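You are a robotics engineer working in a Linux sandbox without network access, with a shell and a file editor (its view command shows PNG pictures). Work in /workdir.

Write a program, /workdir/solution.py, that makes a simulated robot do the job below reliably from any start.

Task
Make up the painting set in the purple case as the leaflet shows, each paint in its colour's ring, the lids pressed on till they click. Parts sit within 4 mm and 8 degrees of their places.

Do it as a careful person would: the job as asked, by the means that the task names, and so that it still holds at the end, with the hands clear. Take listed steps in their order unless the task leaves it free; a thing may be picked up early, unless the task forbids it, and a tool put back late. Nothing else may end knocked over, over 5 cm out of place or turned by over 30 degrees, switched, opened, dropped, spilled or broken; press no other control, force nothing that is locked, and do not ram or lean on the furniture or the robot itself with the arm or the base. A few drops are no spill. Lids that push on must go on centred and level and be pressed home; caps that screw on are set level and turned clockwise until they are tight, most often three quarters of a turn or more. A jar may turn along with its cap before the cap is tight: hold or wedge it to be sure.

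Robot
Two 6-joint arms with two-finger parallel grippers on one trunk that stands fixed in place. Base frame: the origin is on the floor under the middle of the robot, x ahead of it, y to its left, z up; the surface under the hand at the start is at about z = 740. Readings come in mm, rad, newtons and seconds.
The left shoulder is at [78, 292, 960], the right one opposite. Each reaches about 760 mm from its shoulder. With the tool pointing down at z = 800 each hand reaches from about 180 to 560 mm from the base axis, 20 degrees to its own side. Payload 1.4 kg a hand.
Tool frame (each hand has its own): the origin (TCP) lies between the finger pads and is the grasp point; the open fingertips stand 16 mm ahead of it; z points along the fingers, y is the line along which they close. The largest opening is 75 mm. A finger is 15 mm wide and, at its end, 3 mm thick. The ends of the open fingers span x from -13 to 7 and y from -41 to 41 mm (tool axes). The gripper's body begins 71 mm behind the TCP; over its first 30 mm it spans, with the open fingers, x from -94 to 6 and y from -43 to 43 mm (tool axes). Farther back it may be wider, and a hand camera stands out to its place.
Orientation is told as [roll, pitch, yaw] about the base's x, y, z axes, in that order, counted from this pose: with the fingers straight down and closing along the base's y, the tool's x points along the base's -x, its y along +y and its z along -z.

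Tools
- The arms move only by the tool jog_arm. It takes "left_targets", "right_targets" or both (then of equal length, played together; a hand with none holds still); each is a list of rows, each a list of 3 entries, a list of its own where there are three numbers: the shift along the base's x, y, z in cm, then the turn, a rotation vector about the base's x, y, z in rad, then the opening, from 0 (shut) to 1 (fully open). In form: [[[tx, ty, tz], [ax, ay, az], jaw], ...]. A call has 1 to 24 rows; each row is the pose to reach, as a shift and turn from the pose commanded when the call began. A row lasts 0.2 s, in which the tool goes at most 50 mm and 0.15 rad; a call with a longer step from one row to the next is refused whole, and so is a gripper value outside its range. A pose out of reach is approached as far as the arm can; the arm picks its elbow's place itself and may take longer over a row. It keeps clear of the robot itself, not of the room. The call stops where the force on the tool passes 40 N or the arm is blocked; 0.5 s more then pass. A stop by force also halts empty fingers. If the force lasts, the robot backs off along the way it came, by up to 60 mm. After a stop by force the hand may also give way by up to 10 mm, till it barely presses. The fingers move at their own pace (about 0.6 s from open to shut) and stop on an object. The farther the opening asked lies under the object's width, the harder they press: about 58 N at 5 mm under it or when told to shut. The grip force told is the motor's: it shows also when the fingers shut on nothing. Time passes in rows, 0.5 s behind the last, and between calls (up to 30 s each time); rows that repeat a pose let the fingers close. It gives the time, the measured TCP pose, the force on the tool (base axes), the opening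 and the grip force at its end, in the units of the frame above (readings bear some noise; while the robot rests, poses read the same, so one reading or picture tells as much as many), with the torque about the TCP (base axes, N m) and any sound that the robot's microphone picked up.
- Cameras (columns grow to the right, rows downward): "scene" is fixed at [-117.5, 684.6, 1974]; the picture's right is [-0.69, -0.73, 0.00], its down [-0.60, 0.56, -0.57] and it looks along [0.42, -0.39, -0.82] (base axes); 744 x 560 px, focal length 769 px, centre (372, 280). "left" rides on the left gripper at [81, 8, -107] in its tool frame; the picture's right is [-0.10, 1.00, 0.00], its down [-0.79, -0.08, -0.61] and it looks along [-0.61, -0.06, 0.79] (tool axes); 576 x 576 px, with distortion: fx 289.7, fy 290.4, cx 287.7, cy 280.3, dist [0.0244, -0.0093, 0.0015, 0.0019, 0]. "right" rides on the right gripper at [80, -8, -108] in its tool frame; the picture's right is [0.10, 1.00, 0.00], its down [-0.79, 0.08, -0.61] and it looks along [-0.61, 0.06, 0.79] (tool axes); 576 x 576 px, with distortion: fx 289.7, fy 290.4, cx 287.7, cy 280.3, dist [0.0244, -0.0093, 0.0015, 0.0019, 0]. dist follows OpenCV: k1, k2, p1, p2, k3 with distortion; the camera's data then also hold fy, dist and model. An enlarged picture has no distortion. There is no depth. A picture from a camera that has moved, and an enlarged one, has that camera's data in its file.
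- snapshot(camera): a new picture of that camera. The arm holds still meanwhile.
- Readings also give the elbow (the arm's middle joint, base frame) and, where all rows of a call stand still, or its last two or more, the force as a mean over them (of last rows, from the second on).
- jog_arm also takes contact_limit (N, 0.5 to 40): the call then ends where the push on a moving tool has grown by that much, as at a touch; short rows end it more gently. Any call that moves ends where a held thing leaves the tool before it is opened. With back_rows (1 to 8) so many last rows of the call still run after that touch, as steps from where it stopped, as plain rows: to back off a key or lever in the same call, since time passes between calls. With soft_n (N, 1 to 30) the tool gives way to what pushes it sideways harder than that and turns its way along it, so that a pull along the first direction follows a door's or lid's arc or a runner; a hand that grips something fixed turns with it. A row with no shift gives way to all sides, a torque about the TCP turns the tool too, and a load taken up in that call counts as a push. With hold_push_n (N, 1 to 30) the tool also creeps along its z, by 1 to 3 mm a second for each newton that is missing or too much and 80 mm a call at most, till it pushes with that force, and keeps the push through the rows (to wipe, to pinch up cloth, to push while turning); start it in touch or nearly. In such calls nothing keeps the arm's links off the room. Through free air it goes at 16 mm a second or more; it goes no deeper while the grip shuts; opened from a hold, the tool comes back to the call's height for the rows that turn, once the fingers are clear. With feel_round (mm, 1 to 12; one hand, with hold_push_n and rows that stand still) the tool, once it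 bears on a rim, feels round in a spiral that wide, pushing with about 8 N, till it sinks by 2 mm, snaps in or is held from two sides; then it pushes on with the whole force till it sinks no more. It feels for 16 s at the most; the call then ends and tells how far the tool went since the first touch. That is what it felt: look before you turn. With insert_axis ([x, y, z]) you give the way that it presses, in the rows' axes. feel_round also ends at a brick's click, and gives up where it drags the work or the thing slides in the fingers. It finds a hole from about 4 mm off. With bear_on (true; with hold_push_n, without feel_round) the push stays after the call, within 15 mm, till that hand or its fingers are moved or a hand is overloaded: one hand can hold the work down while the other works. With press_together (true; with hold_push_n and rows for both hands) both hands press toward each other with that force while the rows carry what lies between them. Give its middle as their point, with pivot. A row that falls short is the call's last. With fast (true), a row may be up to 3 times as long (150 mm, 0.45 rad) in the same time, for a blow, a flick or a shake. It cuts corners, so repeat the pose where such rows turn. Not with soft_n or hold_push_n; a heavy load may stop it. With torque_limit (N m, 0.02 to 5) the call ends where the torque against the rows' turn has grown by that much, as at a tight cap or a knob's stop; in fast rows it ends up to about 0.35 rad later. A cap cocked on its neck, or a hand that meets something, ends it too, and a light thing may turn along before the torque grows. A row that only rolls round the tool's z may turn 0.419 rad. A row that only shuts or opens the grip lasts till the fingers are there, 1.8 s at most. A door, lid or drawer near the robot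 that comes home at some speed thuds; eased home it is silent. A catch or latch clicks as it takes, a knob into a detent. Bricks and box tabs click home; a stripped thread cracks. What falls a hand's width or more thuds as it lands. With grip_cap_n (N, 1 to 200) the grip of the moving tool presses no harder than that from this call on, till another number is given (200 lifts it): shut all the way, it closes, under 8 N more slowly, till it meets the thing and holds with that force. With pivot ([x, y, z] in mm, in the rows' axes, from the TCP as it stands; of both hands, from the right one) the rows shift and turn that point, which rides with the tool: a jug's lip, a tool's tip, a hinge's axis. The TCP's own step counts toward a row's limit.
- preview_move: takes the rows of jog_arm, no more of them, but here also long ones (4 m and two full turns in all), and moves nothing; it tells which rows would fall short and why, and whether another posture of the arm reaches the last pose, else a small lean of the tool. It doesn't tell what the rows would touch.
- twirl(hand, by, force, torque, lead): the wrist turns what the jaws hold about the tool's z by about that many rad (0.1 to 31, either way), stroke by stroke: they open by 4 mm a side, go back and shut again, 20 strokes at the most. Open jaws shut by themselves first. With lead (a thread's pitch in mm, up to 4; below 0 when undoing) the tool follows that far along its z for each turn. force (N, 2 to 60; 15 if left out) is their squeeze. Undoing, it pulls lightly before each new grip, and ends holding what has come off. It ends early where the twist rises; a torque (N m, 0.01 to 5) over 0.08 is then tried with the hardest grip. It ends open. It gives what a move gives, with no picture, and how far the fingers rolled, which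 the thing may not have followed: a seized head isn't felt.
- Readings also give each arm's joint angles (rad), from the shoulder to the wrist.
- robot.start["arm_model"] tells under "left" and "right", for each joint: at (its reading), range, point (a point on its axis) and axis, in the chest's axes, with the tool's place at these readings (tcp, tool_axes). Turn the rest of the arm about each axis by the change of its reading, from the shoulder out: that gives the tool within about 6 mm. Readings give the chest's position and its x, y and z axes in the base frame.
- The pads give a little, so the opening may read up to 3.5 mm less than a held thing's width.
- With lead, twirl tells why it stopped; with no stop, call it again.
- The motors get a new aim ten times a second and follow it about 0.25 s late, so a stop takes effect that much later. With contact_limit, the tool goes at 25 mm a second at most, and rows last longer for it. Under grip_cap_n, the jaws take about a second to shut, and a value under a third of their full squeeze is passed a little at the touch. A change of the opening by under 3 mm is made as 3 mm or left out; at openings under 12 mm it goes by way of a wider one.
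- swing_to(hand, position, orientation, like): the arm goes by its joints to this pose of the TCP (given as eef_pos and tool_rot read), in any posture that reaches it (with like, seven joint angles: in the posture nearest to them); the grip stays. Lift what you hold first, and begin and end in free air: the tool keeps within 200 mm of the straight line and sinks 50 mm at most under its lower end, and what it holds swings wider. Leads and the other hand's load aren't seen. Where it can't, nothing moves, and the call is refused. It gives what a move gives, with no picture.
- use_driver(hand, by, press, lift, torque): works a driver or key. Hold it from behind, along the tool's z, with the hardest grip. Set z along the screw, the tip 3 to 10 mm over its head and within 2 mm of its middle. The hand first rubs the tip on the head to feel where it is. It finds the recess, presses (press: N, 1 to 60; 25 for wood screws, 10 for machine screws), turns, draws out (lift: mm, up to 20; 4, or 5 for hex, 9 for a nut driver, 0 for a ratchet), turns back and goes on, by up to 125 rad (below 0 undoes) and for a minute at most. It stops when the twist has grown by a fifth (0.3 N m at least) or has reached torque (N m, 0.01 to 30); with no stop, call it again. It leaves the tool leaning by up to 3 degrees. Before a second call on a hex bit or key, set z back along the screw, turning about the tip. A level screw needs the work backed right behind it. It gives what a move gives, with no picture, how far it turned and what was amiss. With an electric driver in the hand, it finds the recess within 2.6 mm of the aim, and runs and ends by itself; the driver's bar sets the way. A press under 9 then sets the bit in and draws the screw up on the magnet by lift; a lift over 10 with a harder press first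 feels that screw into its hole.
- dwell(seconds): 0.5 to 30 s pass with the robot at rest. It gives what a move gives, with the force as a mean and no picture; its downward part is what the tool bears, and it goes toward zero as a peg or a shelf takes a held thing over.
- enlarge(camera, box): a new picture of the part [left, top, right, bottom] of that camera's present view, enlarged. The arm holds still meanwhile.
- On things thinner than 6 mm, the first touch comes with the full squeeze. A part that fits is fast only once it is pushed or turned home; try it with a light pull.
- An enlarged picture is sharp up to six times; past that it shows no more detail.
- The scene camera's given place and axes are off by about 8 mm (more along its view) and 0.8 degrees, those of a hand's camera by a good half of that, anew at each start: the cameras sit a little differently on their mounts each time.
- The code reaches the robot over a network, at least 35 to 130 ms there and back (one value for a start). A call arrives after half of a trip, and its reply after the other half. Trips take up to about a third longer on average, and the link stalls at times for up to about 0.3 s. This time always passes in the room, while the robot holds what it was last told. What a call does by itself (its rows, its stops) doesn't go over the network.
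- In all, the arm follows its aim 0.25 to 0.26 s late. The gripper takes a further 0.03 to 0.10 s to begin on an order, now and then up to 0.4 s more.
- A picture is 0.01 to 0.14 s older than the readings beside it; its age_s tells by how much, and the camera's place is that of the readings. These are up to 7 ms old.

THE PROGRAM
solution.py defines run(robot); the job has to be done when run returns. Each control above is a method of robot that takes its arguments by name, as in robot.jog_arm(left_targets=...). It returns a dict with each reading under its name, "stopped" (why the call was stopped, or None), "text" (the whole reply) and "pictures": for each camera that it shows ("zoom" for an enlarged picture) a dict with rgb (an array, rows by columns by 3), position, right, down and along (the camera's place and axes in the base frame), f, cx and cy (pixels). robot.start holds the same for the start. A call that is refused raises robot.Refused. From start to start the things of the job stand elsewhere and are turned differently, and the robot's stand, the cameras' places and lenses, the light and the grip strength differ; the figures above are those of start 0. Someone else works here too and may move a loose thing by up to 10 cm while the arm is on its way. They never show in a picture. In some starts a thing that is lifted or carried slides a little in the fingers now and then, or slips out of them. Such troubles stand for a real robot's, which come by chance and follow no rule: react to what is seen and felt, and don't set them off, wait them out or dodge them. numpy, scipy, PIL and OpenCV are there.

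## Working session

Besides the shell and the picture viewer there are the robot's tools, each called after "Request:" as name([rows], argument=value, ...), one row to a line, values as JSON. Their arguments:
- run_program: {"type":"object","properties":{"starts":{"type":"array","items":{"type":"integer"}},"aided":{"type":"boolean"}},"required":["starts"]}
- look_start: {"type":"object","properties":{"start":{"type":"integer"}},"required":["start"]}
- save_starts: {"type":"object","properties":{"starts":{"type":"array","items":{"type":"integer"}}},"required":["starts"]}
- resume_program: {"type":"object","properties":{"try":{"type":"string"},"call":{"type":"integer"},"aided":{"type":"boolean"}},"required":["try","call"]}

Start 0 reads:
clock: 0.0
left_eef_pos: [282.3, 177.6, 1003.1]
left_tool_rot: [0.007, 0.003, -0.003]
left_force: [0.5, -0.2, 0.1]
left_ft_torque: [0.0, -0.02, -0.04]
left_opening: 74.9
left_gripper_force: 0.1
left_joint angles: [0.435, 0.089, 0.0, 1.642, 1.417, 1.576, 0.429]
left_elbow: [98.9, 282.0, 1222.9]
right_eef_pos: [285.0, -425.7, 976.0]
right_tool_rot: [-0.01, 0.003, 0.0]
right_force: [-0.9, 0.2, -0.7]
right_ft_torque: [0.0, -0.01, 0.01]
right_opening: 74.9
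right_gripper_force: 0.0
right_joint angles: [-0.431, 0.093, 0.0, 1.744, 1.304, 1.583, -0.429]
right_elbow: [101.0, -319.0, 1223.2]
chest position: [0.1, 0.1, 960.0]
chest axes: [[1.0, 0.0, 0.0], [0.0, 1.0, 0.0], [0.0, 0.0, 1.0]]
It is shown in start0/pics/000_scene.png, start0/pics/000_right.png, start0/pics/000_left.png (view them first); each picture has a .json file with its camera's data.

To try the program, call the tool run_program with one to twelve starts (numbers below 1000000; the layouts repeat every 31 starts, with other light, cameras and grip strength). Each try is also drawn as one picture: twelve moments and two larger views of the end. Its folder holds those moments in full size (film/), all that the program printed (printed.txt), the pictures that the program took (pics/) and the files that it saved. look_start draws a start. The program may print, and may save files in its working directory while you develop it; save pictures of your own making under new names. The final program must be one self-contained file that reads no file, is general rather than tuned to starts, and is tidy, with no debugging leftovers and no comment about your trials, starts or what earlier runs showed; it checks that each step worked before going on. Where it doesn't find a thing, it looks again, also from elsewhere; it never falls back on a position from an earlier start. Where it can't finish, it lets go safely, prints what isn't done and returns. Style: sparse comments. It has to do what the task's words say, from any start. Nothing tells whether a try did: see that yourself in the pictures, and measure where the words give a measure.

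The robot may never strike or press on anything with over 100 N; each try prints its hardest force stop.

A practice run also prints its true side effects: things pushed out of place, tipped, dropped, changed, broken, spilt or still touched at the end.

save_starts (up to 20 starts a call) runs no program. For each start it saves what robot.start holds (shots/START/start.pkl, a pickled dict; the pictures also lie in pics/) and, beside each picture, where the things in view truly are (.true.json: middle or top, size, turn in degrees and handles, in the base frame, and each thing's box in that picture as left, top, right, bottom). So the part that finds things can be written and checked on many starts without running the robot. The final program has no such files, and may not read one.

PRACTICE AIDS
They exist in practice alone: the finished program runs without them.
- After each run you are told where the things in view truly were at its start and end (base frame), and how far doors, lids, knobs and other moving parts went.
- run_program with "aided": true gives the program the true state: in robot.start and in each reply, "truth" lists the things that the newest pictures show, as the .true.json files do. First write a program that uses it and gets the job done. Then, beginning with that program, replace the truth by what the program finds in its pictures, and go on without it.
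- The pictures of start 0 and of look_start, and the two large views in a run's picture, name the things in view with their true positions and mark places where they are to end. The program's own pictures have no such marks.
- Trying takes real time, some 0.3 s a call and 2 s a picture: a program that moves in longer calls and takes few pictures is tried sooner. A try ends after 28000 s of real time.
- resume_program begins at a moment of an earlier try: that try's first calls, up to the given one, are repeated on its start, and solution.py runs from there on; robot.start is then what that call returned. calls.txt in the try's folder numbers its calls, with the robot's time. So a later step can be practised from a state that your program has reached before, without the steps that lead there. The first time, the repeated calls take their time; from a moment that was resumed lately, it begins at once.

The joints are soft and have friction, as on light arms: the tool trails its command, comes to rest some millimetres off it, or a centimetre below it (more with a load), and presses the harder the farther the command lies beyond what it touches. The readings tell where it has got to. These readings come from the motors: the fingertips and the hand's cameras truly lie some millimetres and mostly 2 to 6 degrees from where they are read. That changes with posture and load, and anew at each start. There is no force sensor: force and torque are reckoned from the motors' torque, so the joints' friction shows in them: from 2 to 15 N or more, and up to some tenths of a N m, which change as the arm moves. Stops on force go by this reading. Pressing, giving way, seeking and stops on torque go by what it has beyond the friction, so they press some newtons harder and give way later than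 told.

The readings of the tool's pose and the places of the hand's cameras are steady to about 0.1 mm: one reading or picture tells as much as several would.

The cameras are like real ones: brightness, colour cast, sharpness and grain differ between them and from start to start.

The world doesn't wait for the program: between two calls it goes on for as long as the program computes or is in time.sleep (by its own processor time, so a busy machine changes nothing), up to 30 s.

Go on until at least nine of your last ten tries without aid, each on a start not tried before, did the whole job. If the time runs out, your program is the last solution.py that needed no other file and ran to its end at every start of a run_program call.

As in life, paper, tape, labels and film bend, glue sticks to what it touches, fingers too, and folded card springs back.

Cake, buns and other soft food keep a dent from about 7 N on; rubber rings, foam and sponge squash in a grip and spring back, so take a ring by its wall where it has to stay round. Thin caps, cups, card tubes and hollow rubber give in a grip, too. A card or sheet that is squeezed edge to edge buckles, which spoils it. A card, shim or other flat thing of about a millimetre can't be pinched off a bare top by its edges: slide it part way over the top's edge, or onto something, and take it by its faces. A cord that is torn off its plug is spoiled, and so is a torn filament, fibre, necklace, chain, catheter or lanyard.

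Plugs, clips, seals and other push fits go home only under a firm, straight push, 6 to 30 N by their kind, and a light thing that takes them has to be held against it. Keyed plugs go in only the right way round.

```bash
cd /workdir; ls -laR . | head -50; cat start0/pics/*.json; nproc; free -g; python3 -c "import cv2, numpy, scipy; print(cv2.__version__, numpy.__version__, scipy.__version__)"
```

```text
.:
total 16
drwxr-xr-x  4 agent agent 4096 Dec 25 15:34 .
drwxr-xr-x 22 root  root  4096 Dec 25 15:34 ..
drwxr-xr-x  2 agent agent 4096 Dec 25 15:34 pics
drwxr-xr-x  3 agent agent 4096 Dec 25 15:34 start0

./pics:
total 8
drwxr-xr-x 2 agent agent 4096 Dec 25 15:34 .
drwxr-xr-x 4 agent agent 4096 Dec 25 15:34 ..

./start0:
total 12
drwxr-xr-x 3 agent agent 4096 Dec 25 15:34 .
drwxr-xr-x 4 agent agent 4096 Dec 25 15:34 ..
drwxr-xr-x 2 agent agent 4096 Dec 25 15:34 pics

./start0/pics:
total 1468
drwxr-xr-x 2 agent agent   4096 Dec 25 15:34 .
drwxr-xr-x 3 agent agent   4096 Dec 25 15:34 ..
-rw-r--r-- 1 agent agent    274 Jan  1  1970 000_left.json
-rw-r--r-- 1 agent agent 410813 Jan  1  1970 000_left.png
-rw-r--r-- 1 agent agent    276 Jan  1  1970 000_right.json
-rw-r--r-- 1 agent agent 390076 Jan  1  1970 000_right.png
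-rw-r--r-- 1 agent agent    197 Jan  1  1970 000_scene.json
-rw-r--r-- 1 agent agent 672706 Jan  1  1970 000_scene.png
{"position": [201.5, 185.0, 1111.4], "right": [0.1017, 0.9948, 0.0066], "down": [0.7885, -0.0847, 0.6092], "along": [0.6066, -0.0567, -0.793], "f": 289.7, "cx": 287.7, "cy": 280.3, "fy": 290.4, "dist": [0.0244, -0.0093, 0.0015, 0.0019, 0], "model": "radial", "age_s": 0.021}{"position": [205.8, -433.0, 1083.9], "right": [-0.0967, 0.9952, -0.0109], "down": [0.7885, 0.0833, 0.6093], "along": [0.6074, 0.0504, -0.7928], "f": 289.7, "cx": 287.7, "cy": 280.3, "fy": 290.4, "dist": [0.0244, -0.0093, 0.0015, 0.0019, 0], "model": "radial", "age_s": 0.049}{"position": [-117.5, 684.6, 1974.0], "right": [-0.6863, -0.7273, 0.0], "down": [-0.5957, 0.5621, -0.5738], "along": [0.4173, -0.3938, -0.819], "f": 769.3, "cx": 372.0, "cy": 280.0, "age_s": 0.043}2
               total        used        free      shared  buff/cache   available
Mem:               3           0           3           0           0           3
Swap:              0           0           0
4.12.0 2.3.5 1.16.1
```

View /workdir/start0/pics/000_scene.png

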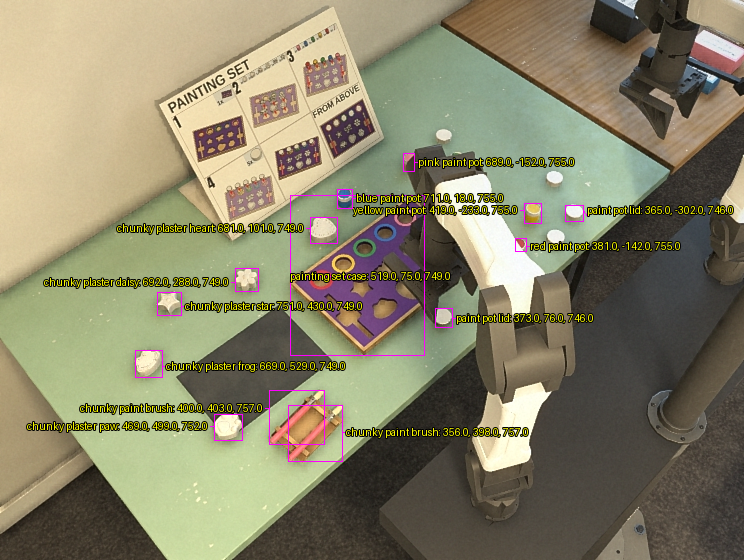

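View /workdir/start0/pics/000_right.png

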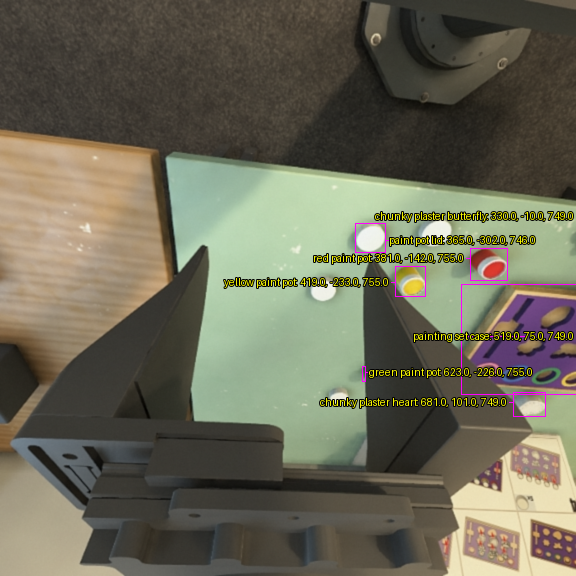

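View /workdir/start0/pics/000_left.png

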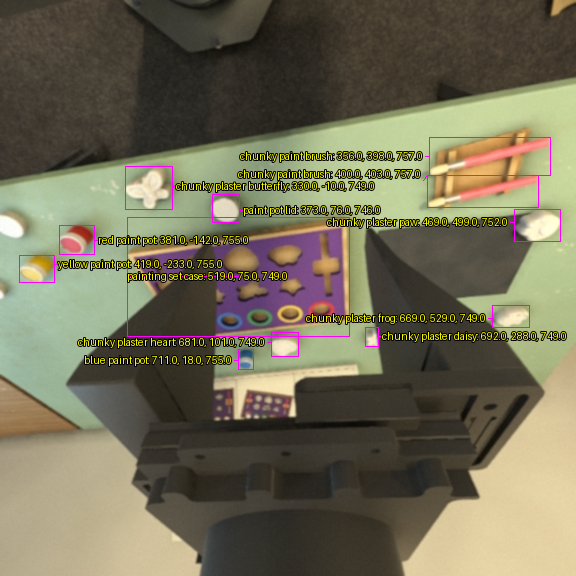

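Request:
save_starts(starts=[0,1,2,3,4,5,6,7,8,9,10,11,12,13,14,15,16,17,18,19])

```text
shots/0: start.pkl, pics/000_scene.true.json, pics/000_right.true.json, pics/000_left.true.json
shots/1: start.pkl, pics/000_scene.true.json, pics/000_right.true.json, pics/000_left.true.json
shots/2: start.pkl, pics/000_scene.true.json, pics/000_right.true.json, pics/000_left.true.json
shots/3: start.pkl, pics/000_scene.true.json, pics/000_right.true.json, pics/000_left.true.json
shots/4: start.pkl, pics/000_scene.true.json, pics/000_right.true.json, pics/000_left.true.json
shots/5: start.pkl, pics/000_scene.true.json, pics/000_right.true.json, pics/000_left.true.json
shots/6: start.pkl, pics/000_scene.true.json, pics/000_right.true.json, pics/000_left.true.json
shots/7: start.pkl, pics/000_scene.true.json, pics/000_right.true.json, pics/000_left.true.json
shots/8: start.pkl, pics/000_scene.true.json, pics/000_right.true.json, pics/000_left.true.json
shots/9: start.pkl, pics/000_scene.true.json, pics/000_right.true.json, pics/000_left.true.json
shots/10: start.pkl, pics/000_scene.true.json, pics/000_right.true.json, pics/000_left.true.json
shots/11: start.pkl, pics/000_scene.true.json, pics/000_right.true.json, pics/000_left.true.json
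shots/12: start.pkl, pics/000_scene.true.json, pics/000_right.true.json, pics/000_left.true.json
shots/13: start.pkl, pics/000_scene.true.json, pics/000_right.true.json, pics/000_left.true.json
shots/14: start.pkl, pics/000_scene.true.json, pics/000_right.true.json, pics/000_left.true.json
shots/15: start.pkl, pics/000_scene.true.json, pics/000_right.true.json, pics/000_left.true.json
shots/16: start.pkl, pics/000_scene.true.json, pics/000_right.true.json, pics/000_left.true.json
shots/17: start.pkl, pics/000_scene.true.json, pics/000_right.true.json, pics/000_left.true.json
shots/18: start.pkl, pics/000_scene.true.json, pics/000_right.true.json, pics/000_left.true.json
shots/19: start.pkl, pics/000_scene.true.json, pics/000_right.true.json, pics/000_left.true.json
```

Request:
save_starts(starts=[20,21,22,23,24,25,26,27,28,29,30,31,32])

```text
shots/20: start.pkl, pics/000_scene.true.json, pics/000_right.true.json, pics/000_left.true.json
shots/21: start.pkl, pics/000_scene.true.json, pics/000_right.true.json, pics/000_left.true.json
shots/22: start.pkl, pics/000_scene.true.json, pics/000_right.true.json, pics/000_left.true.json
shots/23: start.pkl, pics/000_scene.true.json, pics/000_right.true.json, pics/000_left.true.json
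shots/24: start.pkl, pics/000_scene.true.json, pics/000_right.true.json, pics/000_left.true.json
shots/25: start.pkl, pics/000_scene.true.json, pics/000_right.true.json, pics/000_left.true.json
shots/26: start.pkl, pics/000_scene.true.json, pics/000_right.true.json, pics/000_left.true.json
shots/27: start.pkl, pics/000_scene.true.json, pics/000_right.true.json, pics/000_left.true.json
shots/28: start.pkl, pics/000_scene.true.json, pics/000_right.true.json, pics/000_left.true.json
shots/29: start.pkl, pics/000_scene.true.json, pics/000_right.true.json, pics/000_left.true.json
shots/30: start.pkl, pics/000_scene.true.json, pics/000_right.true.json, pics/000_left.true.json
shots/31: start.pkl, pics/000_scene.true.json, pics/000_right.true.json, pics/000_left.true.json
shots/32: start.pkl, pics/000_scene.true.json, pics/000_right.true.json, pics/000_left.true.json
```

```bash
cd /workdir; ls -R shots/0; cat shots/0/pics/000_scene.true.json; echo; python3 -c "
import pickle
s=pickle.load(open('shots/0/start.pkl','rb'))
for k,v in s.items():
    if k=='pictures':
        for c,p in v.items(): print(c,{a:(b if a!='rgb' else b.shape) for a,b in p.items()})
    else: print(k,v)
"
```

```text
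shots/0:
pics
start.pkl

shots/0/pics:
000_left.json
000_left.png
000_left.true.json
000_right.json
000_right.png
000_right.true.json
000_scene.json
000_scene.png
000_scene.true.json
{"time_s": 0.0, "things": [{"name": "painting set case", "centre": [519.0, 75.0, 749.0], "size": [320.0, 208.0, 18.0], "yaw": -90.0, "tilt": 0, "foot_top_z": [740.0, 758.0], "box": [290, 195, 424, 355]}, {"name": "chunky plaster star", "centre": [751.0, 430.0, 749.0], "size": [43.0, 41.0, 18.0], "yaw": -16.0, "tilt": 0, "foot_top_z": [740.0, 758.0], "box": [157, 292, 181, 315]}, {"name": "chunky plaster butterfly", "centre": [330.0, -10.0, 749.0], "size": [53.0, 43.0, 19.0], "yaw": 98.0, "tilt": 0, "foot_top_z": [740.0, 759.0]}, {"name": "chunky plaster daisy", "centre": [692.0, 288.0, 749.0], "size": [43.0, 40.0, 18.0], "yaw": 69.0, "tilt": 0, "foot_top_z": [740.0, 758.0], "box": [235, 268, 258, 291]}, {"name": "chunky plaster frog", "centre": [669.0, 529.0, 749.0], "size": [50.0, 37.0, 18.0], "yaw": -77.0, "tilt": 0, "foot_top_z": [740.0, 758.0], "box": [135, 350, 162, 377]}, {"name": "chunky plaster heart", "centre": [681.0, 101.0, 749.0], "size": [53.0, 54.0, 18.0], "yaw": -42.0, "tilt": 0, "foot_top_z": [740.0, 758.0], "box": [310, 217, 337, 243]}, {"name": "chunky plaster paw", "centre": [469.0, 499.0, 752.0], "size": [42.0, 47.0, 18.0], "yaw": 176.0, "tilt": 0, "foot_top_z": [743.0, 761.0], "box": [214, 414, 242, 440]}, {"name": "red paint pot", "centre": [381.0, -142.0, 755.0], "size": [30.0, 30.0, 30.0], "yaw": 10.0, "tilt": 0, "foot_top_z": [740.0, 770.0], "box": [515, 238, 526, 251]}, {"name": "yellow paint pot", "centre": [419.0, -233.0, 755.0], "size": [30.0, 30.0, 30.0], "yaw": 163.0, "tilt": 0, "foot_top_z": [740.0, 770.0], "box": [524, 203, 541, 223]}, {"name": "green paint pot",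 "centre": [623.0, -226.0, 755.0], "size": [30.0, 30.0, 30.0], "yaw": -80.0, "tilt": 0, "foot_top_z": [740.0, 770.0]}, {"name": "blue paint pot", "centre": [711.0, 18.0, 755.0], "size": [30.0, 30.0, 30.0], "yaw": 70.0, "tilt": 0, "foot_top_z": [740.0, 770.0], "box": [337, 189, 352, 208]}, {"name": "pink paint pot", "centre": [689.0, -152.0, 755.0], "size": [30.0, 30.0, 30.0], "yaw": -175.0, "tilt": 0, "foot_top_z": [740.0, 770.0], "box": [403, 153, 414, 171]}, {"name": "chunky paint brush", "centre": [356.0, 398.0, 757.0], "size": [10.0, 10.0, 125.0], "yaw": -174.0, "tilt": 90, "foot_top_z": [752.0, 762.0], "box": [288, 405, 342, 461]}, {"name": "chunky paint brush", "centre": [400.0, 403.0, 757.0], "size": [10.0, 10.0, 125.0], "yaw": -174.0, "tilt": 90, "foot_top_z": [752.0, 762.0], "box": [269, 390, 324, 444]}, {"name": "paint pot lid", "centre": [373.0, 76.0, 746.0], "size": [36.0, 36.0, 12.0], "yaw": -158.0, "tilt": 0, "foot_top_z": [740.0, 752.0], "box": [435, 308, 452, 327]}, {"name": "paint pot lid", "centre": [365.0, -302.0, 746.0], "size": [36.0, 36.0, 12.0], "yaw": -96.0, "tilt": 0, "foot_top_z": [740.0, 752.0], "box": [565, 205, 583, 221]}]}
stopped None
text clock: 0.0
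left_eef_pos: [282.3, 177.6, 1003.1]
left_tool_rot: [0.007, 0.003, -0.003]
left_force: [0.5, -0.2, 0.1]
left_ft_torque: [0.0, -0.02, -0.04]
left_opening: 74.9
left_gripper_force: 0.1
left_joint angles: [0.435, 0.089, 0.0, 1.642, 1.417, 1.576, 0.429]
left_elbow: [98.9, 282.0, 1222.9]
right_eef_pos: [285.0, -425.7, 976.0]
right_tool_rot: [-0.01, 0.003, 0.0]
right_force: [-0.9, 0.2, -0.7]
right_ft_torque: [0.0, -0.01, 0.01]
right_opening: 74.9
right_gripper_force: 0.0
right_joint angles: [-0.431, 0.093, 0.0, 1.744, 1.304, 1.583, -0.429]
right_elbow: [101.0, -319.0, 1223.2]
chest position: [0.1, 0.1, 960.0]
chest axes: [[1.0, 0.0, 0.0], [0.0, 1.0, 0.0], [0.0, 0.0, 1.0]]
clock 0.0
left_eef_pos [282.3, 177.6, 1003.1]
left_tool_rot [0.007, 0.003, -0.003]
left_force [0.5, -0.2, 0.1]
left_ft_torque [0.0, -0.02, -0.04]
left_opening 74.9
left_gripper_force 0.1
left_joint angles [0.435, 0.089, 0.0, 1.642, 1.417, 1.576, 0.429]
left_elbow [98.9, 282.0, 1222.9]
right_eef_pos [285.0, -425.7, 976.0]
right_tool_rot [-0.01, 0.003, 0.0]
right_force [-0.9, 0.2, -0.7]
right_ft_torque [0.0, -0.01, 0.01]
right_opening 74.9
right_gripper_force 0.0
right_joint angles [-0.431, 0.093, 0.0, 1.744, 1.304, 1.583, -0.429]
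right_elbow [101.0, -319.0, 1223.2]
chest position [0.1, 0.1, 960.0]
chest axes [[1.0, 0.0, 0.0], [0.0, 1.0, 0.0], [0.0, 0.0, 1.0]]
scene {'position': array([-117.5,  684.6, 1974. ]), 'right': array([-0.6863, -0.7273,  0.    ]), 'down': array([-0.5957,  0.5621, -0.5738]), 'along': array([ 0.4173, -0.3938, -0.819 ]), 'f': 769.3, 'cx': 372.0, 'cy': 280.0, 'age_s': 0.043, 'rgb': (560, 744, 3)}
right {'position': array([ 205.8, -433. , 1083.9]), 'right': array([-0.0967,  0.9952, -0.0109]), 'down': array([0.7885, 0.0833, 0.6093]), 'along': array([ 0.6074,  0.0504, -0.7928]), 'f': 289.7, 'cx': 287.7, 'cy': 280.3, 'fy': 290.4, 'dist': array([ 0.0244, -0.0093,  0.0015,  0.0019,  0.    ]), 'model': 'radial', 'age_s': 0.049, 'rgb': (576, 576, 3)}
left {'position': array([ 201.5,  185. , 1111.4]), 'right': array([0.1017, 0.9948, 0.0066]), 'down': array([ 0.7885, -0.0847,  0.6092]), 'along': array([ 0.6066, -0.0567, -0.793 ]), 'f': 289.7, 'cx': 287.7, 'cy': 280.3, 'fy': 290.4, 'dist': array([ 0.0244, -0.0093,  0.0015,  0.0019,  0.    ]), 'model': 'radial', 'age_s': 0.021, 'rgb': (576, 576, 3)}
arm_model {'left': {'at': [0.43424, 0.08866, 0.0, 1.64183, 1.41791, 1.57551, 0.43005], 'range': [[-2.58309, 3.01942], [-1.53589, 2.05949], [0.0, 0.0], [0.03491, 3.05433], [-1.53589, 1.53589], [0.03491, 3.10669], [-2.05949, 2.05949]], 'point': [[60.0, 300.0, -40.9], [78.1, 291.6, 0.0], [78.1, 291.6, 0.0], [99.3, 281.7, 263.0], [327.4, 176.0, 283.2], [362.8, 159.6, 209.0], [326.8, 176.4, 173.9]], 'axis': [[0.0, 0.0, -1.0], [0.4207, 0.9072, 0.0], [0.0, 0.0, 0.0], [0.4207, 0.9072, 0.0], [0.4207, 0.9072, 0.0], [0.9072, -0.4207, -0.0068], [0.0041, -0.0072, 1.0]], 'slides': [False, False, False, False, False, False, False], 'tcp': [282.3, 177.6, 43.1], 'tool_axes': [[-1.0, 0.0042, 0.0041], [0.0042, 1.0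, 0.0072], [-0.0041, 0.0072, -1.0]]}, 'right': {'at': [-0.43057, 0.0932, 0.0, 1.74411, 1.30306, 1.58249, -0.42987], 'range': [[-2.58309, 3.01942], [-1.53589, 2.05949], [0.0, 0.0], [0.03491, 3.05433], [-1.53589, 1.53589], [0.03491, 3.10669], [-2.05949, 2.05949]], 'point': [[60.0, -300.0, -40.9], [78.2, -308.3, 0.0], [78.2, -308.3, 0.0], [100.5, -318.6, 262.9], [329.7, -423.8, 256.2], [365.6, -440.4, 182.3], [329.6, -424.3, 146.9]], 'axis': [[0.0, 0.0, 1.0], [0.4173, 0.9088, 0.0], [0.0, 0.0, 0.0], [0.4173, 0.9088, 0.0], [0.4173, 0.9088, 0.0], [-0.9088, 0.4173, -0.0013], [-0.0037, -0.0111, -0.9999]], 'slides': [False, False, False, False, False, False, False], 'tcp': [285.1, -425.7, 16.1], 'tool_axes': [[-1.0, 0.0007, 0.0037], [0.0007, 0.9999, -0.0111], [-0.0037, -0.0111, -0.9999]]}}
```

```bash
cd /workdir; python3 -c "
from PIL import Image
for k,rng in enumerate([range(0,6),range(6,12),range(12,18),range(18,24),range(24,30)]):
    im=Image.new('RGB',(744*3,560*2))
    for i,s in enumerate(rng):
        im.paste(Image.open(f'shots/{s}/pics/000_scene.png'),((i%3)*744,(i//3)*560))
    im.save(f'/tmp/m{k}.png')
"
```

```text
(no output)
```

View /tmp/m0.png

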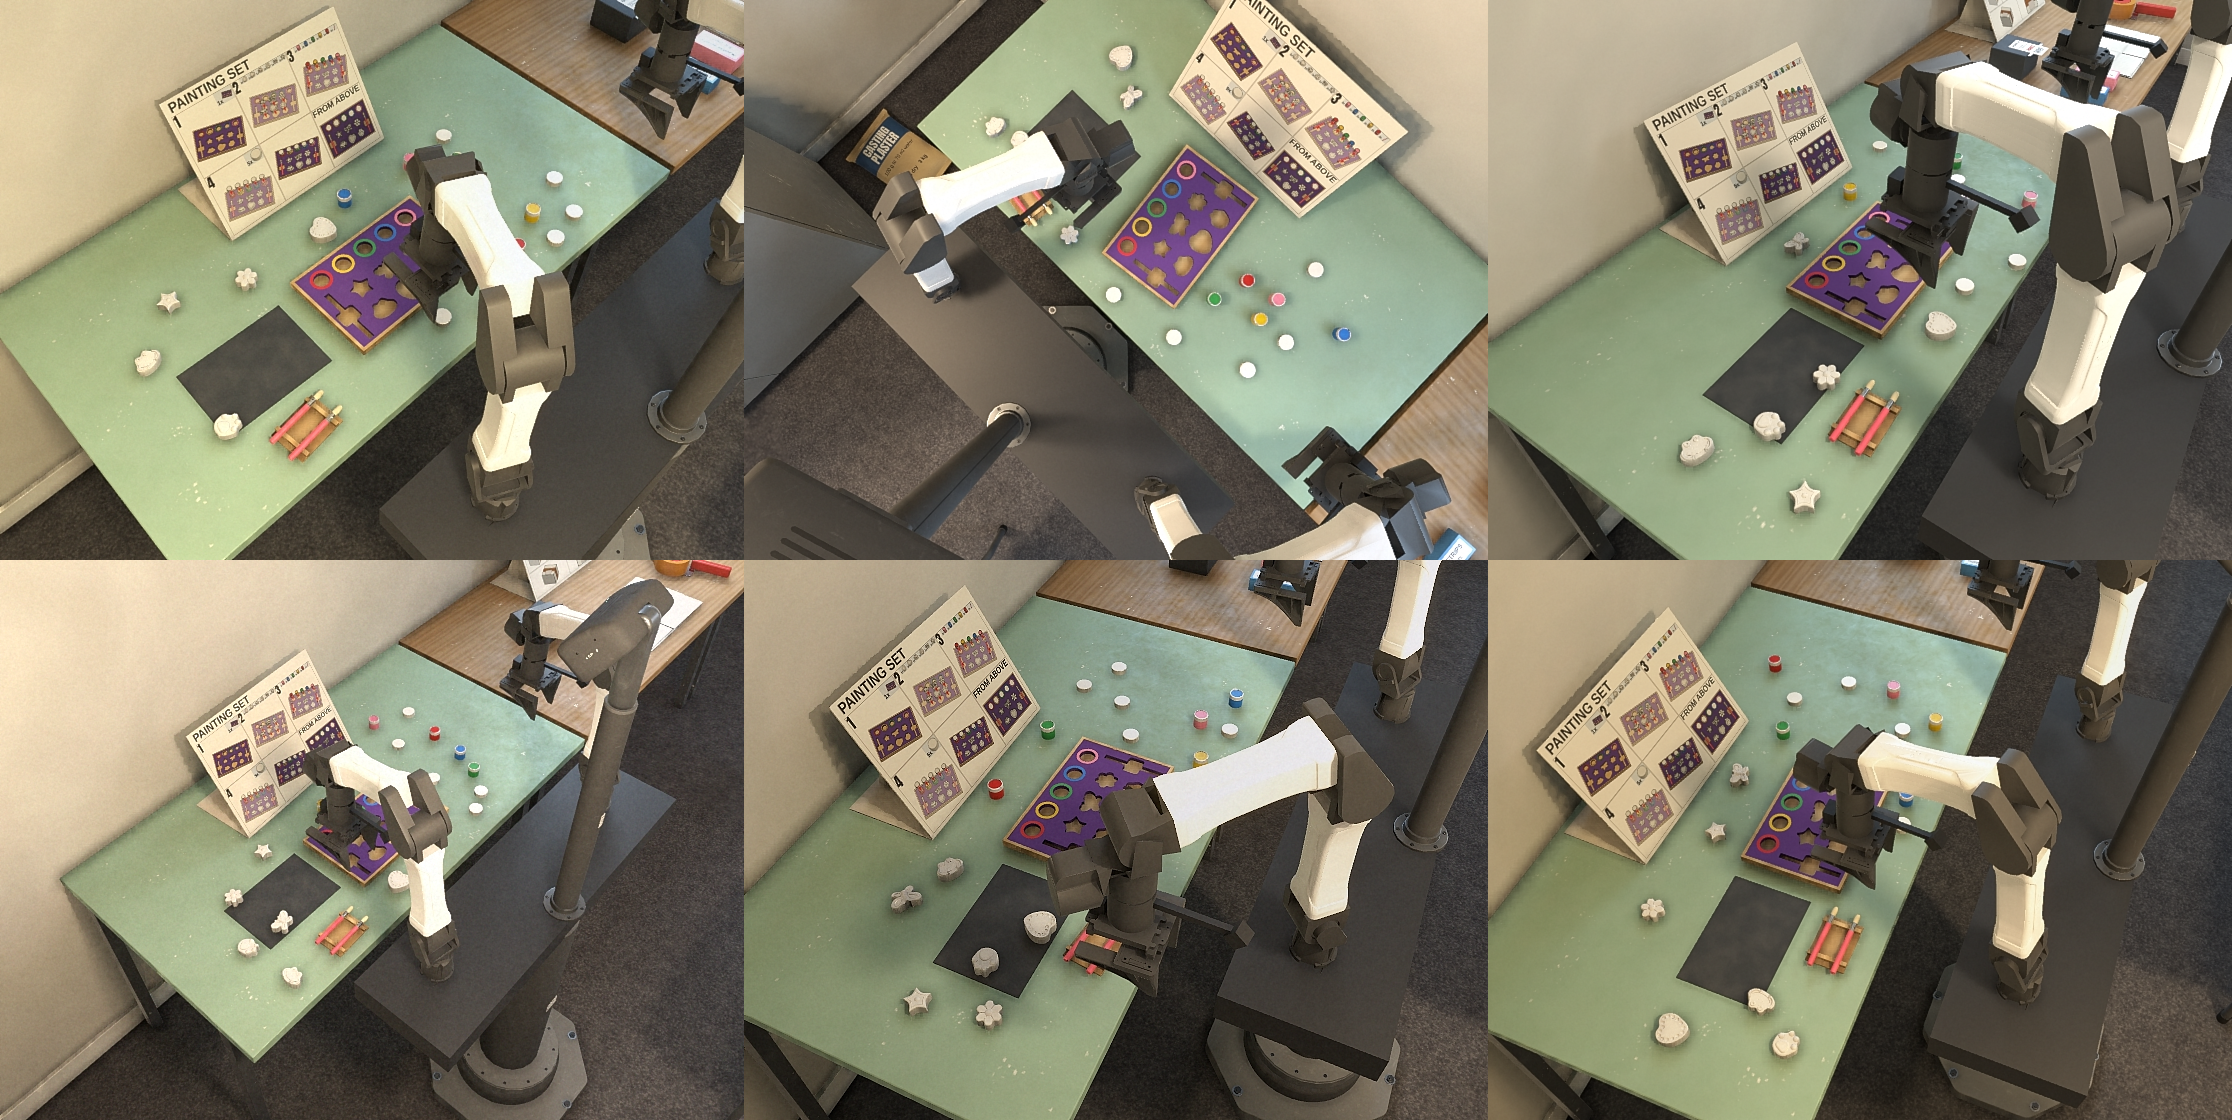

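View /tmp/m1.png

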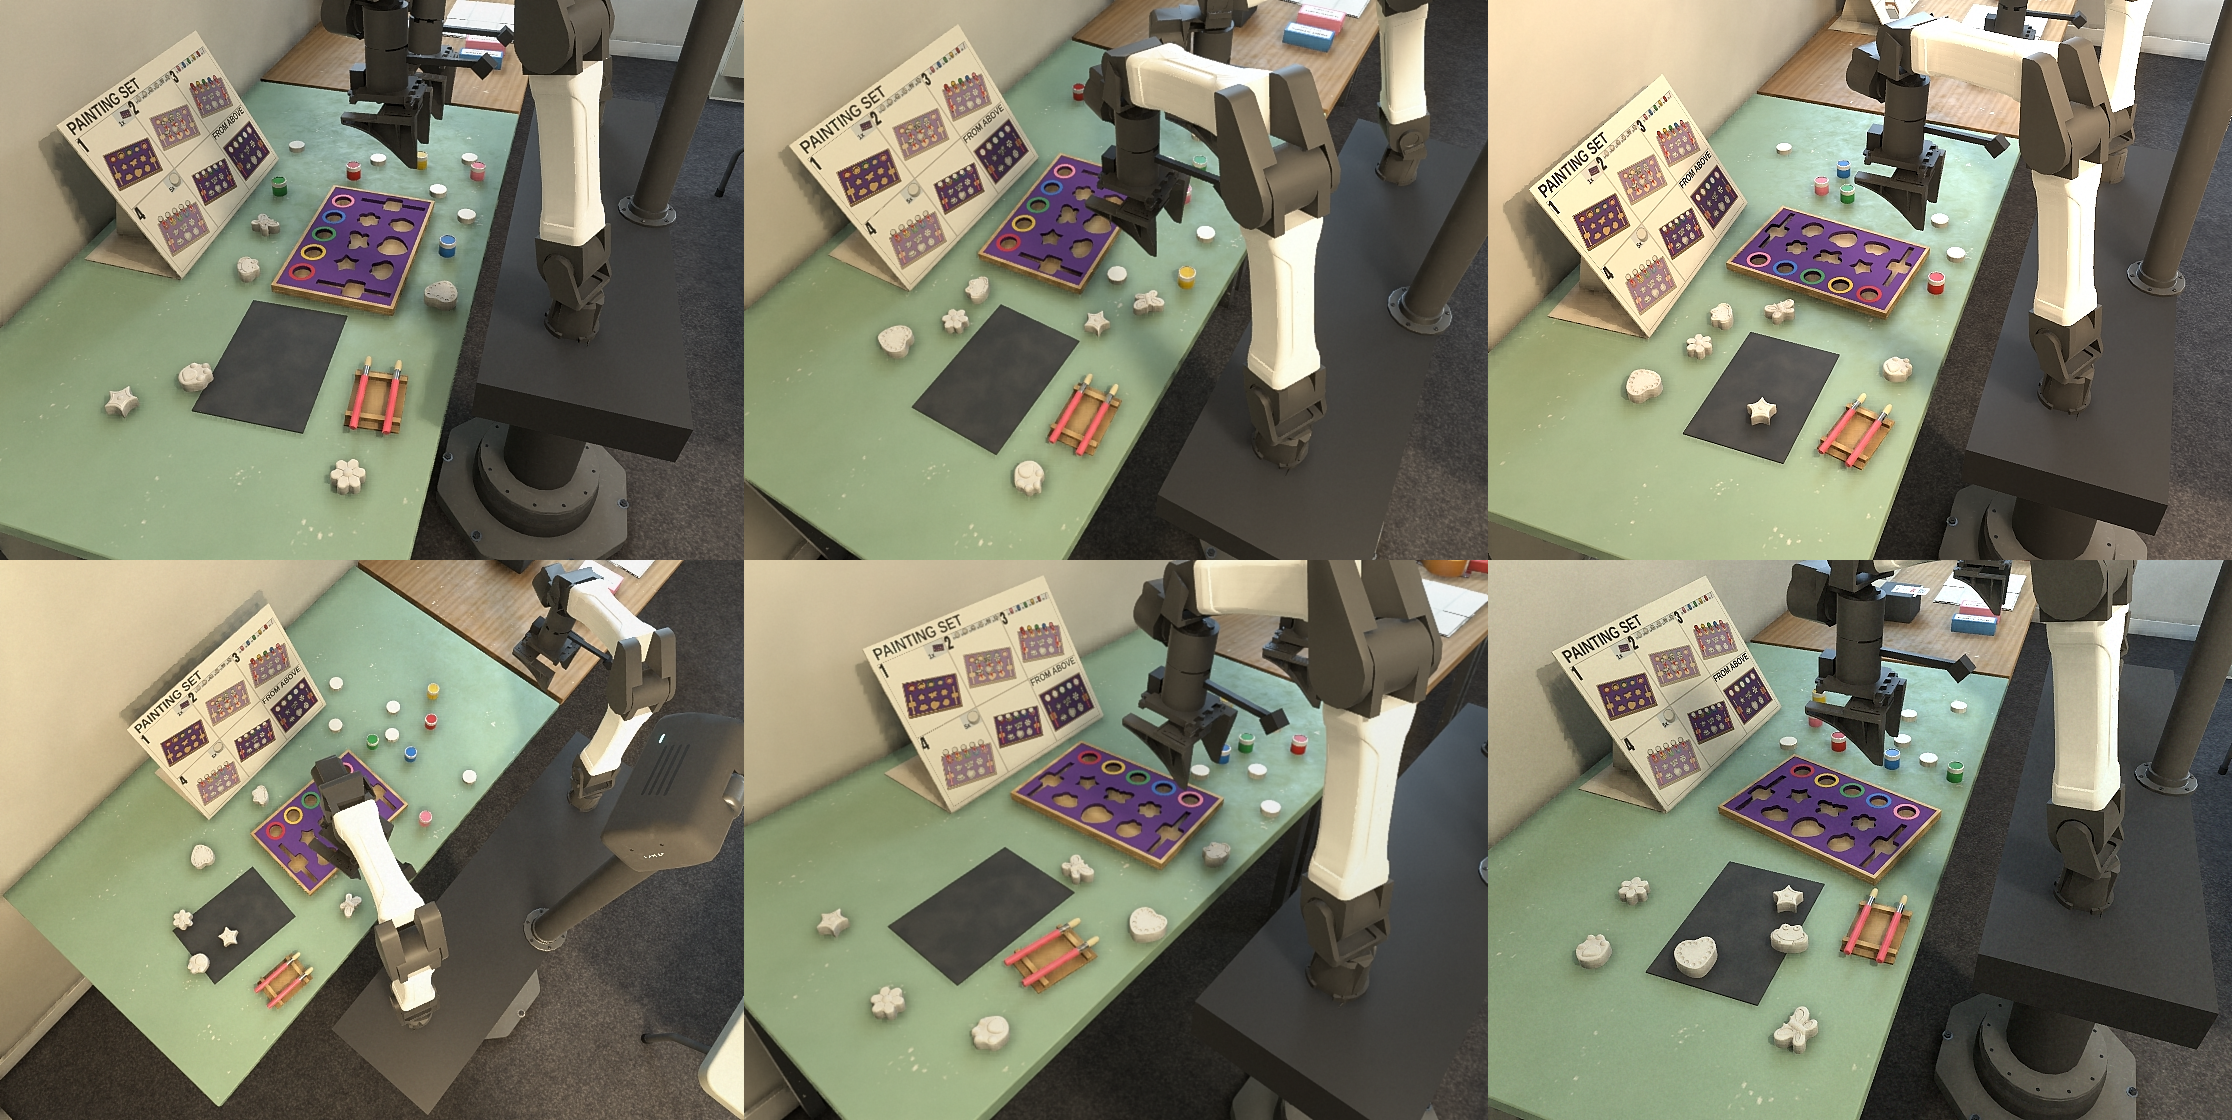

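```bash
cd /workdir; python3 -c "
import json,glob,pickle
for s in range(33):
    T={}
    for c in ['scene','left','right']:
        for t in json.load(open(f'shots/{s}/pics/000_{c}.true.json'))['things']:
            T[(t['name'],tuple(t['centre']))]=t
    st=pickle.load(open(f'shots/{s}/start.pkl','rb'))
    o=[]
    for (n,c),t in T.items():
        n=n.replace('chunky ','').replace('plaster ','').replace(' paint pot','').replace('paint pot ','').replace('painting set ','').replace('paint ','')
        o.append(f'{n}({c[0]:.0f},{c[1]:.0f}'+(f',{t[\"yaw\"]:.0f})' if n in('case','brush') else ')')+('' if t['foot_top_z'][0] in (740,752) else str(t['foot_top_z'][0])))
    print(s,' '.join(o))
" | cut -c1-420; cat > /workdir/solution.py <<'E'
import numpy as np
from PIL import Image
def run(robot):
    r=robot.enlarge(camera='scene',box=[150,0,400,250])
    r=robot.enlarge(camera='scene',box=[180,100,260,180])
    r=robot.enlarge(camera='scene',box=[215,60,315,140])
    r=robot.enlarge(camera='scene',box=[275,10,365,110])
    r=robot.enlarge(camera='scene',box=[200,140,300,240])
    r=robot.enlarge(camera='scene',box=[290,85,390,185])
    print(r['text'])
    print({k:(v if k!='rgb' else v.shape) for k,v in r['pictures']['zoom'].items()})
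    print(robot.start.get('truth'))
    print(dir(robot))
E
```

```text
0 case(519,75,-90) star(751,430) butterfly(330,-10) daisy(692,288) frog(669,529) heart(681,101) paw(469,499)743.0 red(381,-142) yellow(419,-233) green(623,-226) blue(711,18) pink(689,-152) brush(356,398,-174) brush(400,403,-174) lid(373,76) lid(365,-302)
1 case(512,40,7) star(505,277)743.0 butterfly(652,337) daisy(319,207) frog(377,512) heart(704,420) paw(394,444)739.0 red(527,-155) yellow(484,-235) green(444,-130) blue(590,-390) pink(544,-232) brush(289,337,172) brush(332,331,172) lid(292,39) lid(658,-250)
2 case(496,-15,-90) star(325,452) butterfly(660,30) daisy(420,267)743.0 frog(504,479) heart(319,63) paw(439,390)743.0 red(438,-292) yellow(668,-172) green(531,-415) blue(467,-236) pink(326,-369) brush(304,295,-177) brush(348,297,-177) lid(495,-358) lid(329,-53)
3 case(469,25,-90) star(626,272) butterfly(435,387)743.0 daisy(575,412) frog(317,468) heart(311,123) paw(446,482) red(573,-334) yellow(616,69) green(403,-289) blue(471,-318) pink(733,-258) brush(295,312,-177) brush(339,314,-177) lid(345,-244) lid(469,-200)
4 case(531,75,-92) star(596,575) butterfly(729,412) daisy(483,547) frog(696,324) heart(489,372)743.0 paw(537,468)743.0 red(718,120) yellow(381,-121) green(707,-78) blue(379,-342) pink(426,-243) brush(366,358,173) brush(410,353,173) lid(708,-255) lid(663,-347)
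5 case(519,25,-90) star(697,148) butterfly(720,-3) daisy(724,348) frog(458,440) heart(574,537) paw(386,490) red(796,-340) yellow(385,-300) green(688,-151) blue(374,-74) pink(507,-361) brush(363,284,-180) brush(407,284,-180) lid(709,-257) lid(360,-10)
6 case(419,75,-90) star(629,511) butterfly(607,71) daisy(295,531) frog(581,198) heart(251,171) paw(551,441)739.0 red(502,-152) yellow(378,-234) green(627,-52) blue(264,47) pink(252,-224) brush(272,400,-174) brush(316,405,-174) lid(249,-68) lid(660,-230)
7 case(576,-14,-85) star(401,178) butterfly(346,98) daisy(610,291) frog(619,217) heart(668,372) paw(346,457) red(780,-381) yellow(311,21) green(420,-272) blue(567,-239) pink(410,-176) brush(306,334,-176) brush(350,337,-176) lid(329,-102) lid(596,-320)
8 case(512,-4,-6) star(475,379)743.0 butterfly(539,164) daisy(629,286) frog(627,208) heart(669,393) paw(310,226) red(306,6) yellow(415,-420) green(553,-214) blue(594,-304) pink(614,-224) brush(308,371,169) brush(351,363,169) lid(757,-354) lid(476,-420)
9 case(489,75,-96) star(476,434)743.0 butterfly(318,200) daisy(584,471)739.0 frog(660,137) heart(658,338) paw(487,518)743.0 red(468,-287) yellow(518,-360) green(544,-148) blue(449,-182) pink(316,-72) brush(296,425,172) brush(339,419,172) lid(522,-198) lid(570,-261)
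10 case(557,108,-174) star(680,600) butterfly(487,287) daisy(501,628) frog(341,112) heart(328,306) paw(366,570) red(394,-254) yellow(590,-290) green(476,-190) blue(490,-128) pink(565,-212) brush(374,436,170) brush(417,428,170) lid(336,-52) lid(474,-296)
11 case(463,108,164) star(445,329)743.0 butterfly(347,522) daisy(665,380) frog(411,394)743.0 heart(512,463)743.0 paw(649,496) red(526,-110) yellow(635,-278) green(285,-76) blue(407,-81) pink(606,-187) brush(285,335,-180) brush(329,335,-180) lid(411,-169) lid(624,-85)
12 case(369,-25,-90) star(366,365)743.0 butterfly(528,16) daisy(447,414)739.0 frog(578,350) heart(340,191)743.0 red(571,-163) yellow(563,-438) green(363,-234) blue(638,-305) pink(432,-366) brush(202,290,174) brush(246,286,174) lid(266,-297) lid(554,-98) lid(371,-326)
13 case(488,72,-89) star(348,559) butterfly(322,164) daisy(628,476) frog(426,382)743.0 heart(654,194) paw(422,461)743.0 red(767,-170) yellow(325,-108) green(372,-160) blue(576,-203) pink(668,-169) brush(311,330,-162) brush(352,344,-162) lid(462,-174) lid(653,-66)
14 case(499,68,-90) star(654,301) butterfly(328,280) daisy(443,453)743.0 frog(506,372)743.0 heart(322,124) paw(375,543) red(302,-132) yellow(316,-230) green(636,-51) blue(675,109) pink(531,-190) brush(304,392,-162) brush(346,405,-162) lid(653,-176) lid(377,-318)
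15 case(463,32,-86) star(311,467) butterfly(300,226) daisy(508,464) frog(426,246)743.0 heart(585,258) paw(628,389) red(659,-281) yellow(448,-384) green(497,-302) blue(421,-215) pink(621,-344) brush(328,350,176) brush(372,347,176) lid(302,0) lid(657,-33)
16 case(506,-19,-88) star(493,223)743.0 butterfly(672,-58) daisy(538,390)743.0 frog(353,91) heart(481,299)743.0 paw(761,247) red(573,-350) yellow(353,-380) green(683,-246) blue(619,-449) pink(469,-275) brush(345,285,-171) brush(388,292,-171) lid(684,-180) lid(486,-415)
17 case(531,127,-90) star(730,502) butterfly(712,282) daisy(355,264) frog(574,444)743.0 heart(705,376) paw(374,594) red(545,-186) yellow(378,48) green(363,-200) blue(706,149) pink(758,-147) brush(353,450,-167) brush(396,460,-167) lid(340,192) lid(607,-126)
18 case(469,25,-90) star(417,369)743.0 butterfly(312,87) daisy(699,378) frog(546,399)743.0 heart(371,500) paw(420,263)743.0 red(561,-274) green(296,-156) blue(531,-419) pink(558,-337) brush(286,352,-175) brush(329,356,-175) lid(299,-344) lid(599,-193) lid(458,-213)
19 case(506,-85,-78) star(402,324)743.0 butterfly(570,144) daisy(496,246)743.0 frog(412,430) heart(296,30) paw(639,314) red(637,-366) yellow(575,-329) green(305,-222) blue(250,-366) pink(463,-475) brush(250,242,-177) brush(294,244,-177) lid(412,-346) lid(512,-304)
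20 case(427,58,-91) star(503,425)743.0 butterfly(609,68) daisy(251,480) frog(594,228) heart(616,297) paw(353,545) red(625,-7) yellow(544,-241) green(350,-176) blue(593,-62) pink(715,-218) brush(261,368,169) brush(304,360,169) lid(404,-237) lid(238,146)
21 case(434,-19,-177) star(571,231) butterfly(190,-71) daisy(444,310)743.0 frog(409,431) heart(217,99) paw(423,170)743.0 red(391,-207) yellow(590,-313) green(272,-244) blue(404,-320) pink(558,-406) brush(212,283,-165) brush(255,295,-165) lid(399,-380) lid(204,-163)
22 case(447,-70,86) star(423,165)743.0 butterfly(273,87) daisy(633,242) frog(633,120) heart(650,365) red(549,-357) yellow(576,-422) green(474,-550) blue(238,-350) pink(346,-301) brush(268,197,177) brush(312,195,177) lid(269,-412) lid(487,-449) lid(354,-448)
23 case(519,-75,-90) star(680,413) butterfly(362,-130) daisy(701,117) frog(452,417) heart(700,195) paw(552,185)743.0 red(671,-99) yellow(371,-541) green(699,-276) blue(701,-18) pink(458,-301) brush(345,185,172) brush(388,179,172) lid(644,-477) lid(677,-345)
24 case(418,157,-176) star(412,459)743.0 butterfly(194,282) daisy(340,406)743.0 frog(217,531) heart(450,345)743.0 paw(582,458) red(528,-299) yellow(416,-115) green(277,-100) blue(355,-35) pink(265,-322) brush(199,394,-163) brush(241,407,-163) lid(395,-196) lid(587,-109)
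25 case(394,-83,-90) star(530,240) butterfly(562,-53) daisy(540,432) frog(416,199)743.0 heart(605,22) paw(358,388) red(235,-220) yellow(712,-427) green(468,-420) blue(481,-340) pink(560,-259) brush(233,204,-177) brush(277,206,-177) lid(398,-313) lid(602,-142)
26 case(369,-75,-90) star(214,33) butterfly(452,213)743.0 daisy(190,135) frog(438,396) heart(553,121) paw(269,140) red(332,-403) yellow(481,-336) green(244,-377) blue(493,-430) pink(340,-312) brush(218,287,173) brush(261,281,173) lid(442,-550) lid(535,-248)
27 case(507,-69,-93) star(522,196)743.0 butterfly(314,132) daisy(608,218) frog(503,480) heart(732,289) paw(296,441) red(507,-473) yellow(346,-354) green(317,-10) blue(429,-327) pink(617,-422) brush(300,292,173) brush(344,286,173) lid(409,-403) lid(642,-277)
28 case(358,130,-91) star(483,601) butterfly(202,220) daisy(551,412) frog(414,525)743.0 heart(474,388)739.0 paw(584,524) red(199,89) yellow(536,-13) green(204,-307) blue(332,-340) pink(498,-94) brush(231,404,177) brush(275,401,177) lid(556,156) lid(324,-179)
29 case(394,126,-177) star(528,364) butterfly(565,544) daisy(231,613) frog(425,648) heart(349,342)743.0 paw(359,419)743.0 red(224,-278) yellow(417,-147) green(330,-226) blue(544,-320) pink(350,-75) brush(208,487,177) brush(252,485,177) lid(281,-135) lid(511,-240)
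30 case(362,64,-100) star(322,530) butterfly(625,351) daisy(561,527) frog(596,183) heart(614,88) paw(447,286)743.0 red(629,-91) yellow(711,-188) green(564,-61) blue(475,-280) pink(623,-185) brush(268,396,167) brush(311,386,167) lid(460,-167) lid(564,-320)
31 case(519,75,-90) star(751,430) butterfly(330,-10) daisy(692,288) frog(670,529) heart(681,101) paw(469,498)743.0 red(381,-142) yellow(419,-233) green(623,-226) blue(711,17) pink(689,-153) brush(356,398,-174) brush(400,403,-174) lid(373,76) lid(365,-302)
32 case(512,40,7) star(505,277)743.0 butterfly(652,337) daisy(319,207) frog(377,512) heart(704,420) paw(394,444)739.0 red(527,-155) yellow(484,-235) green(444,-130) blue(590,-390) pink(544,-232) brush(289,337,172) brush(332,331,172) lid(292,39) lid(658,-250)
```

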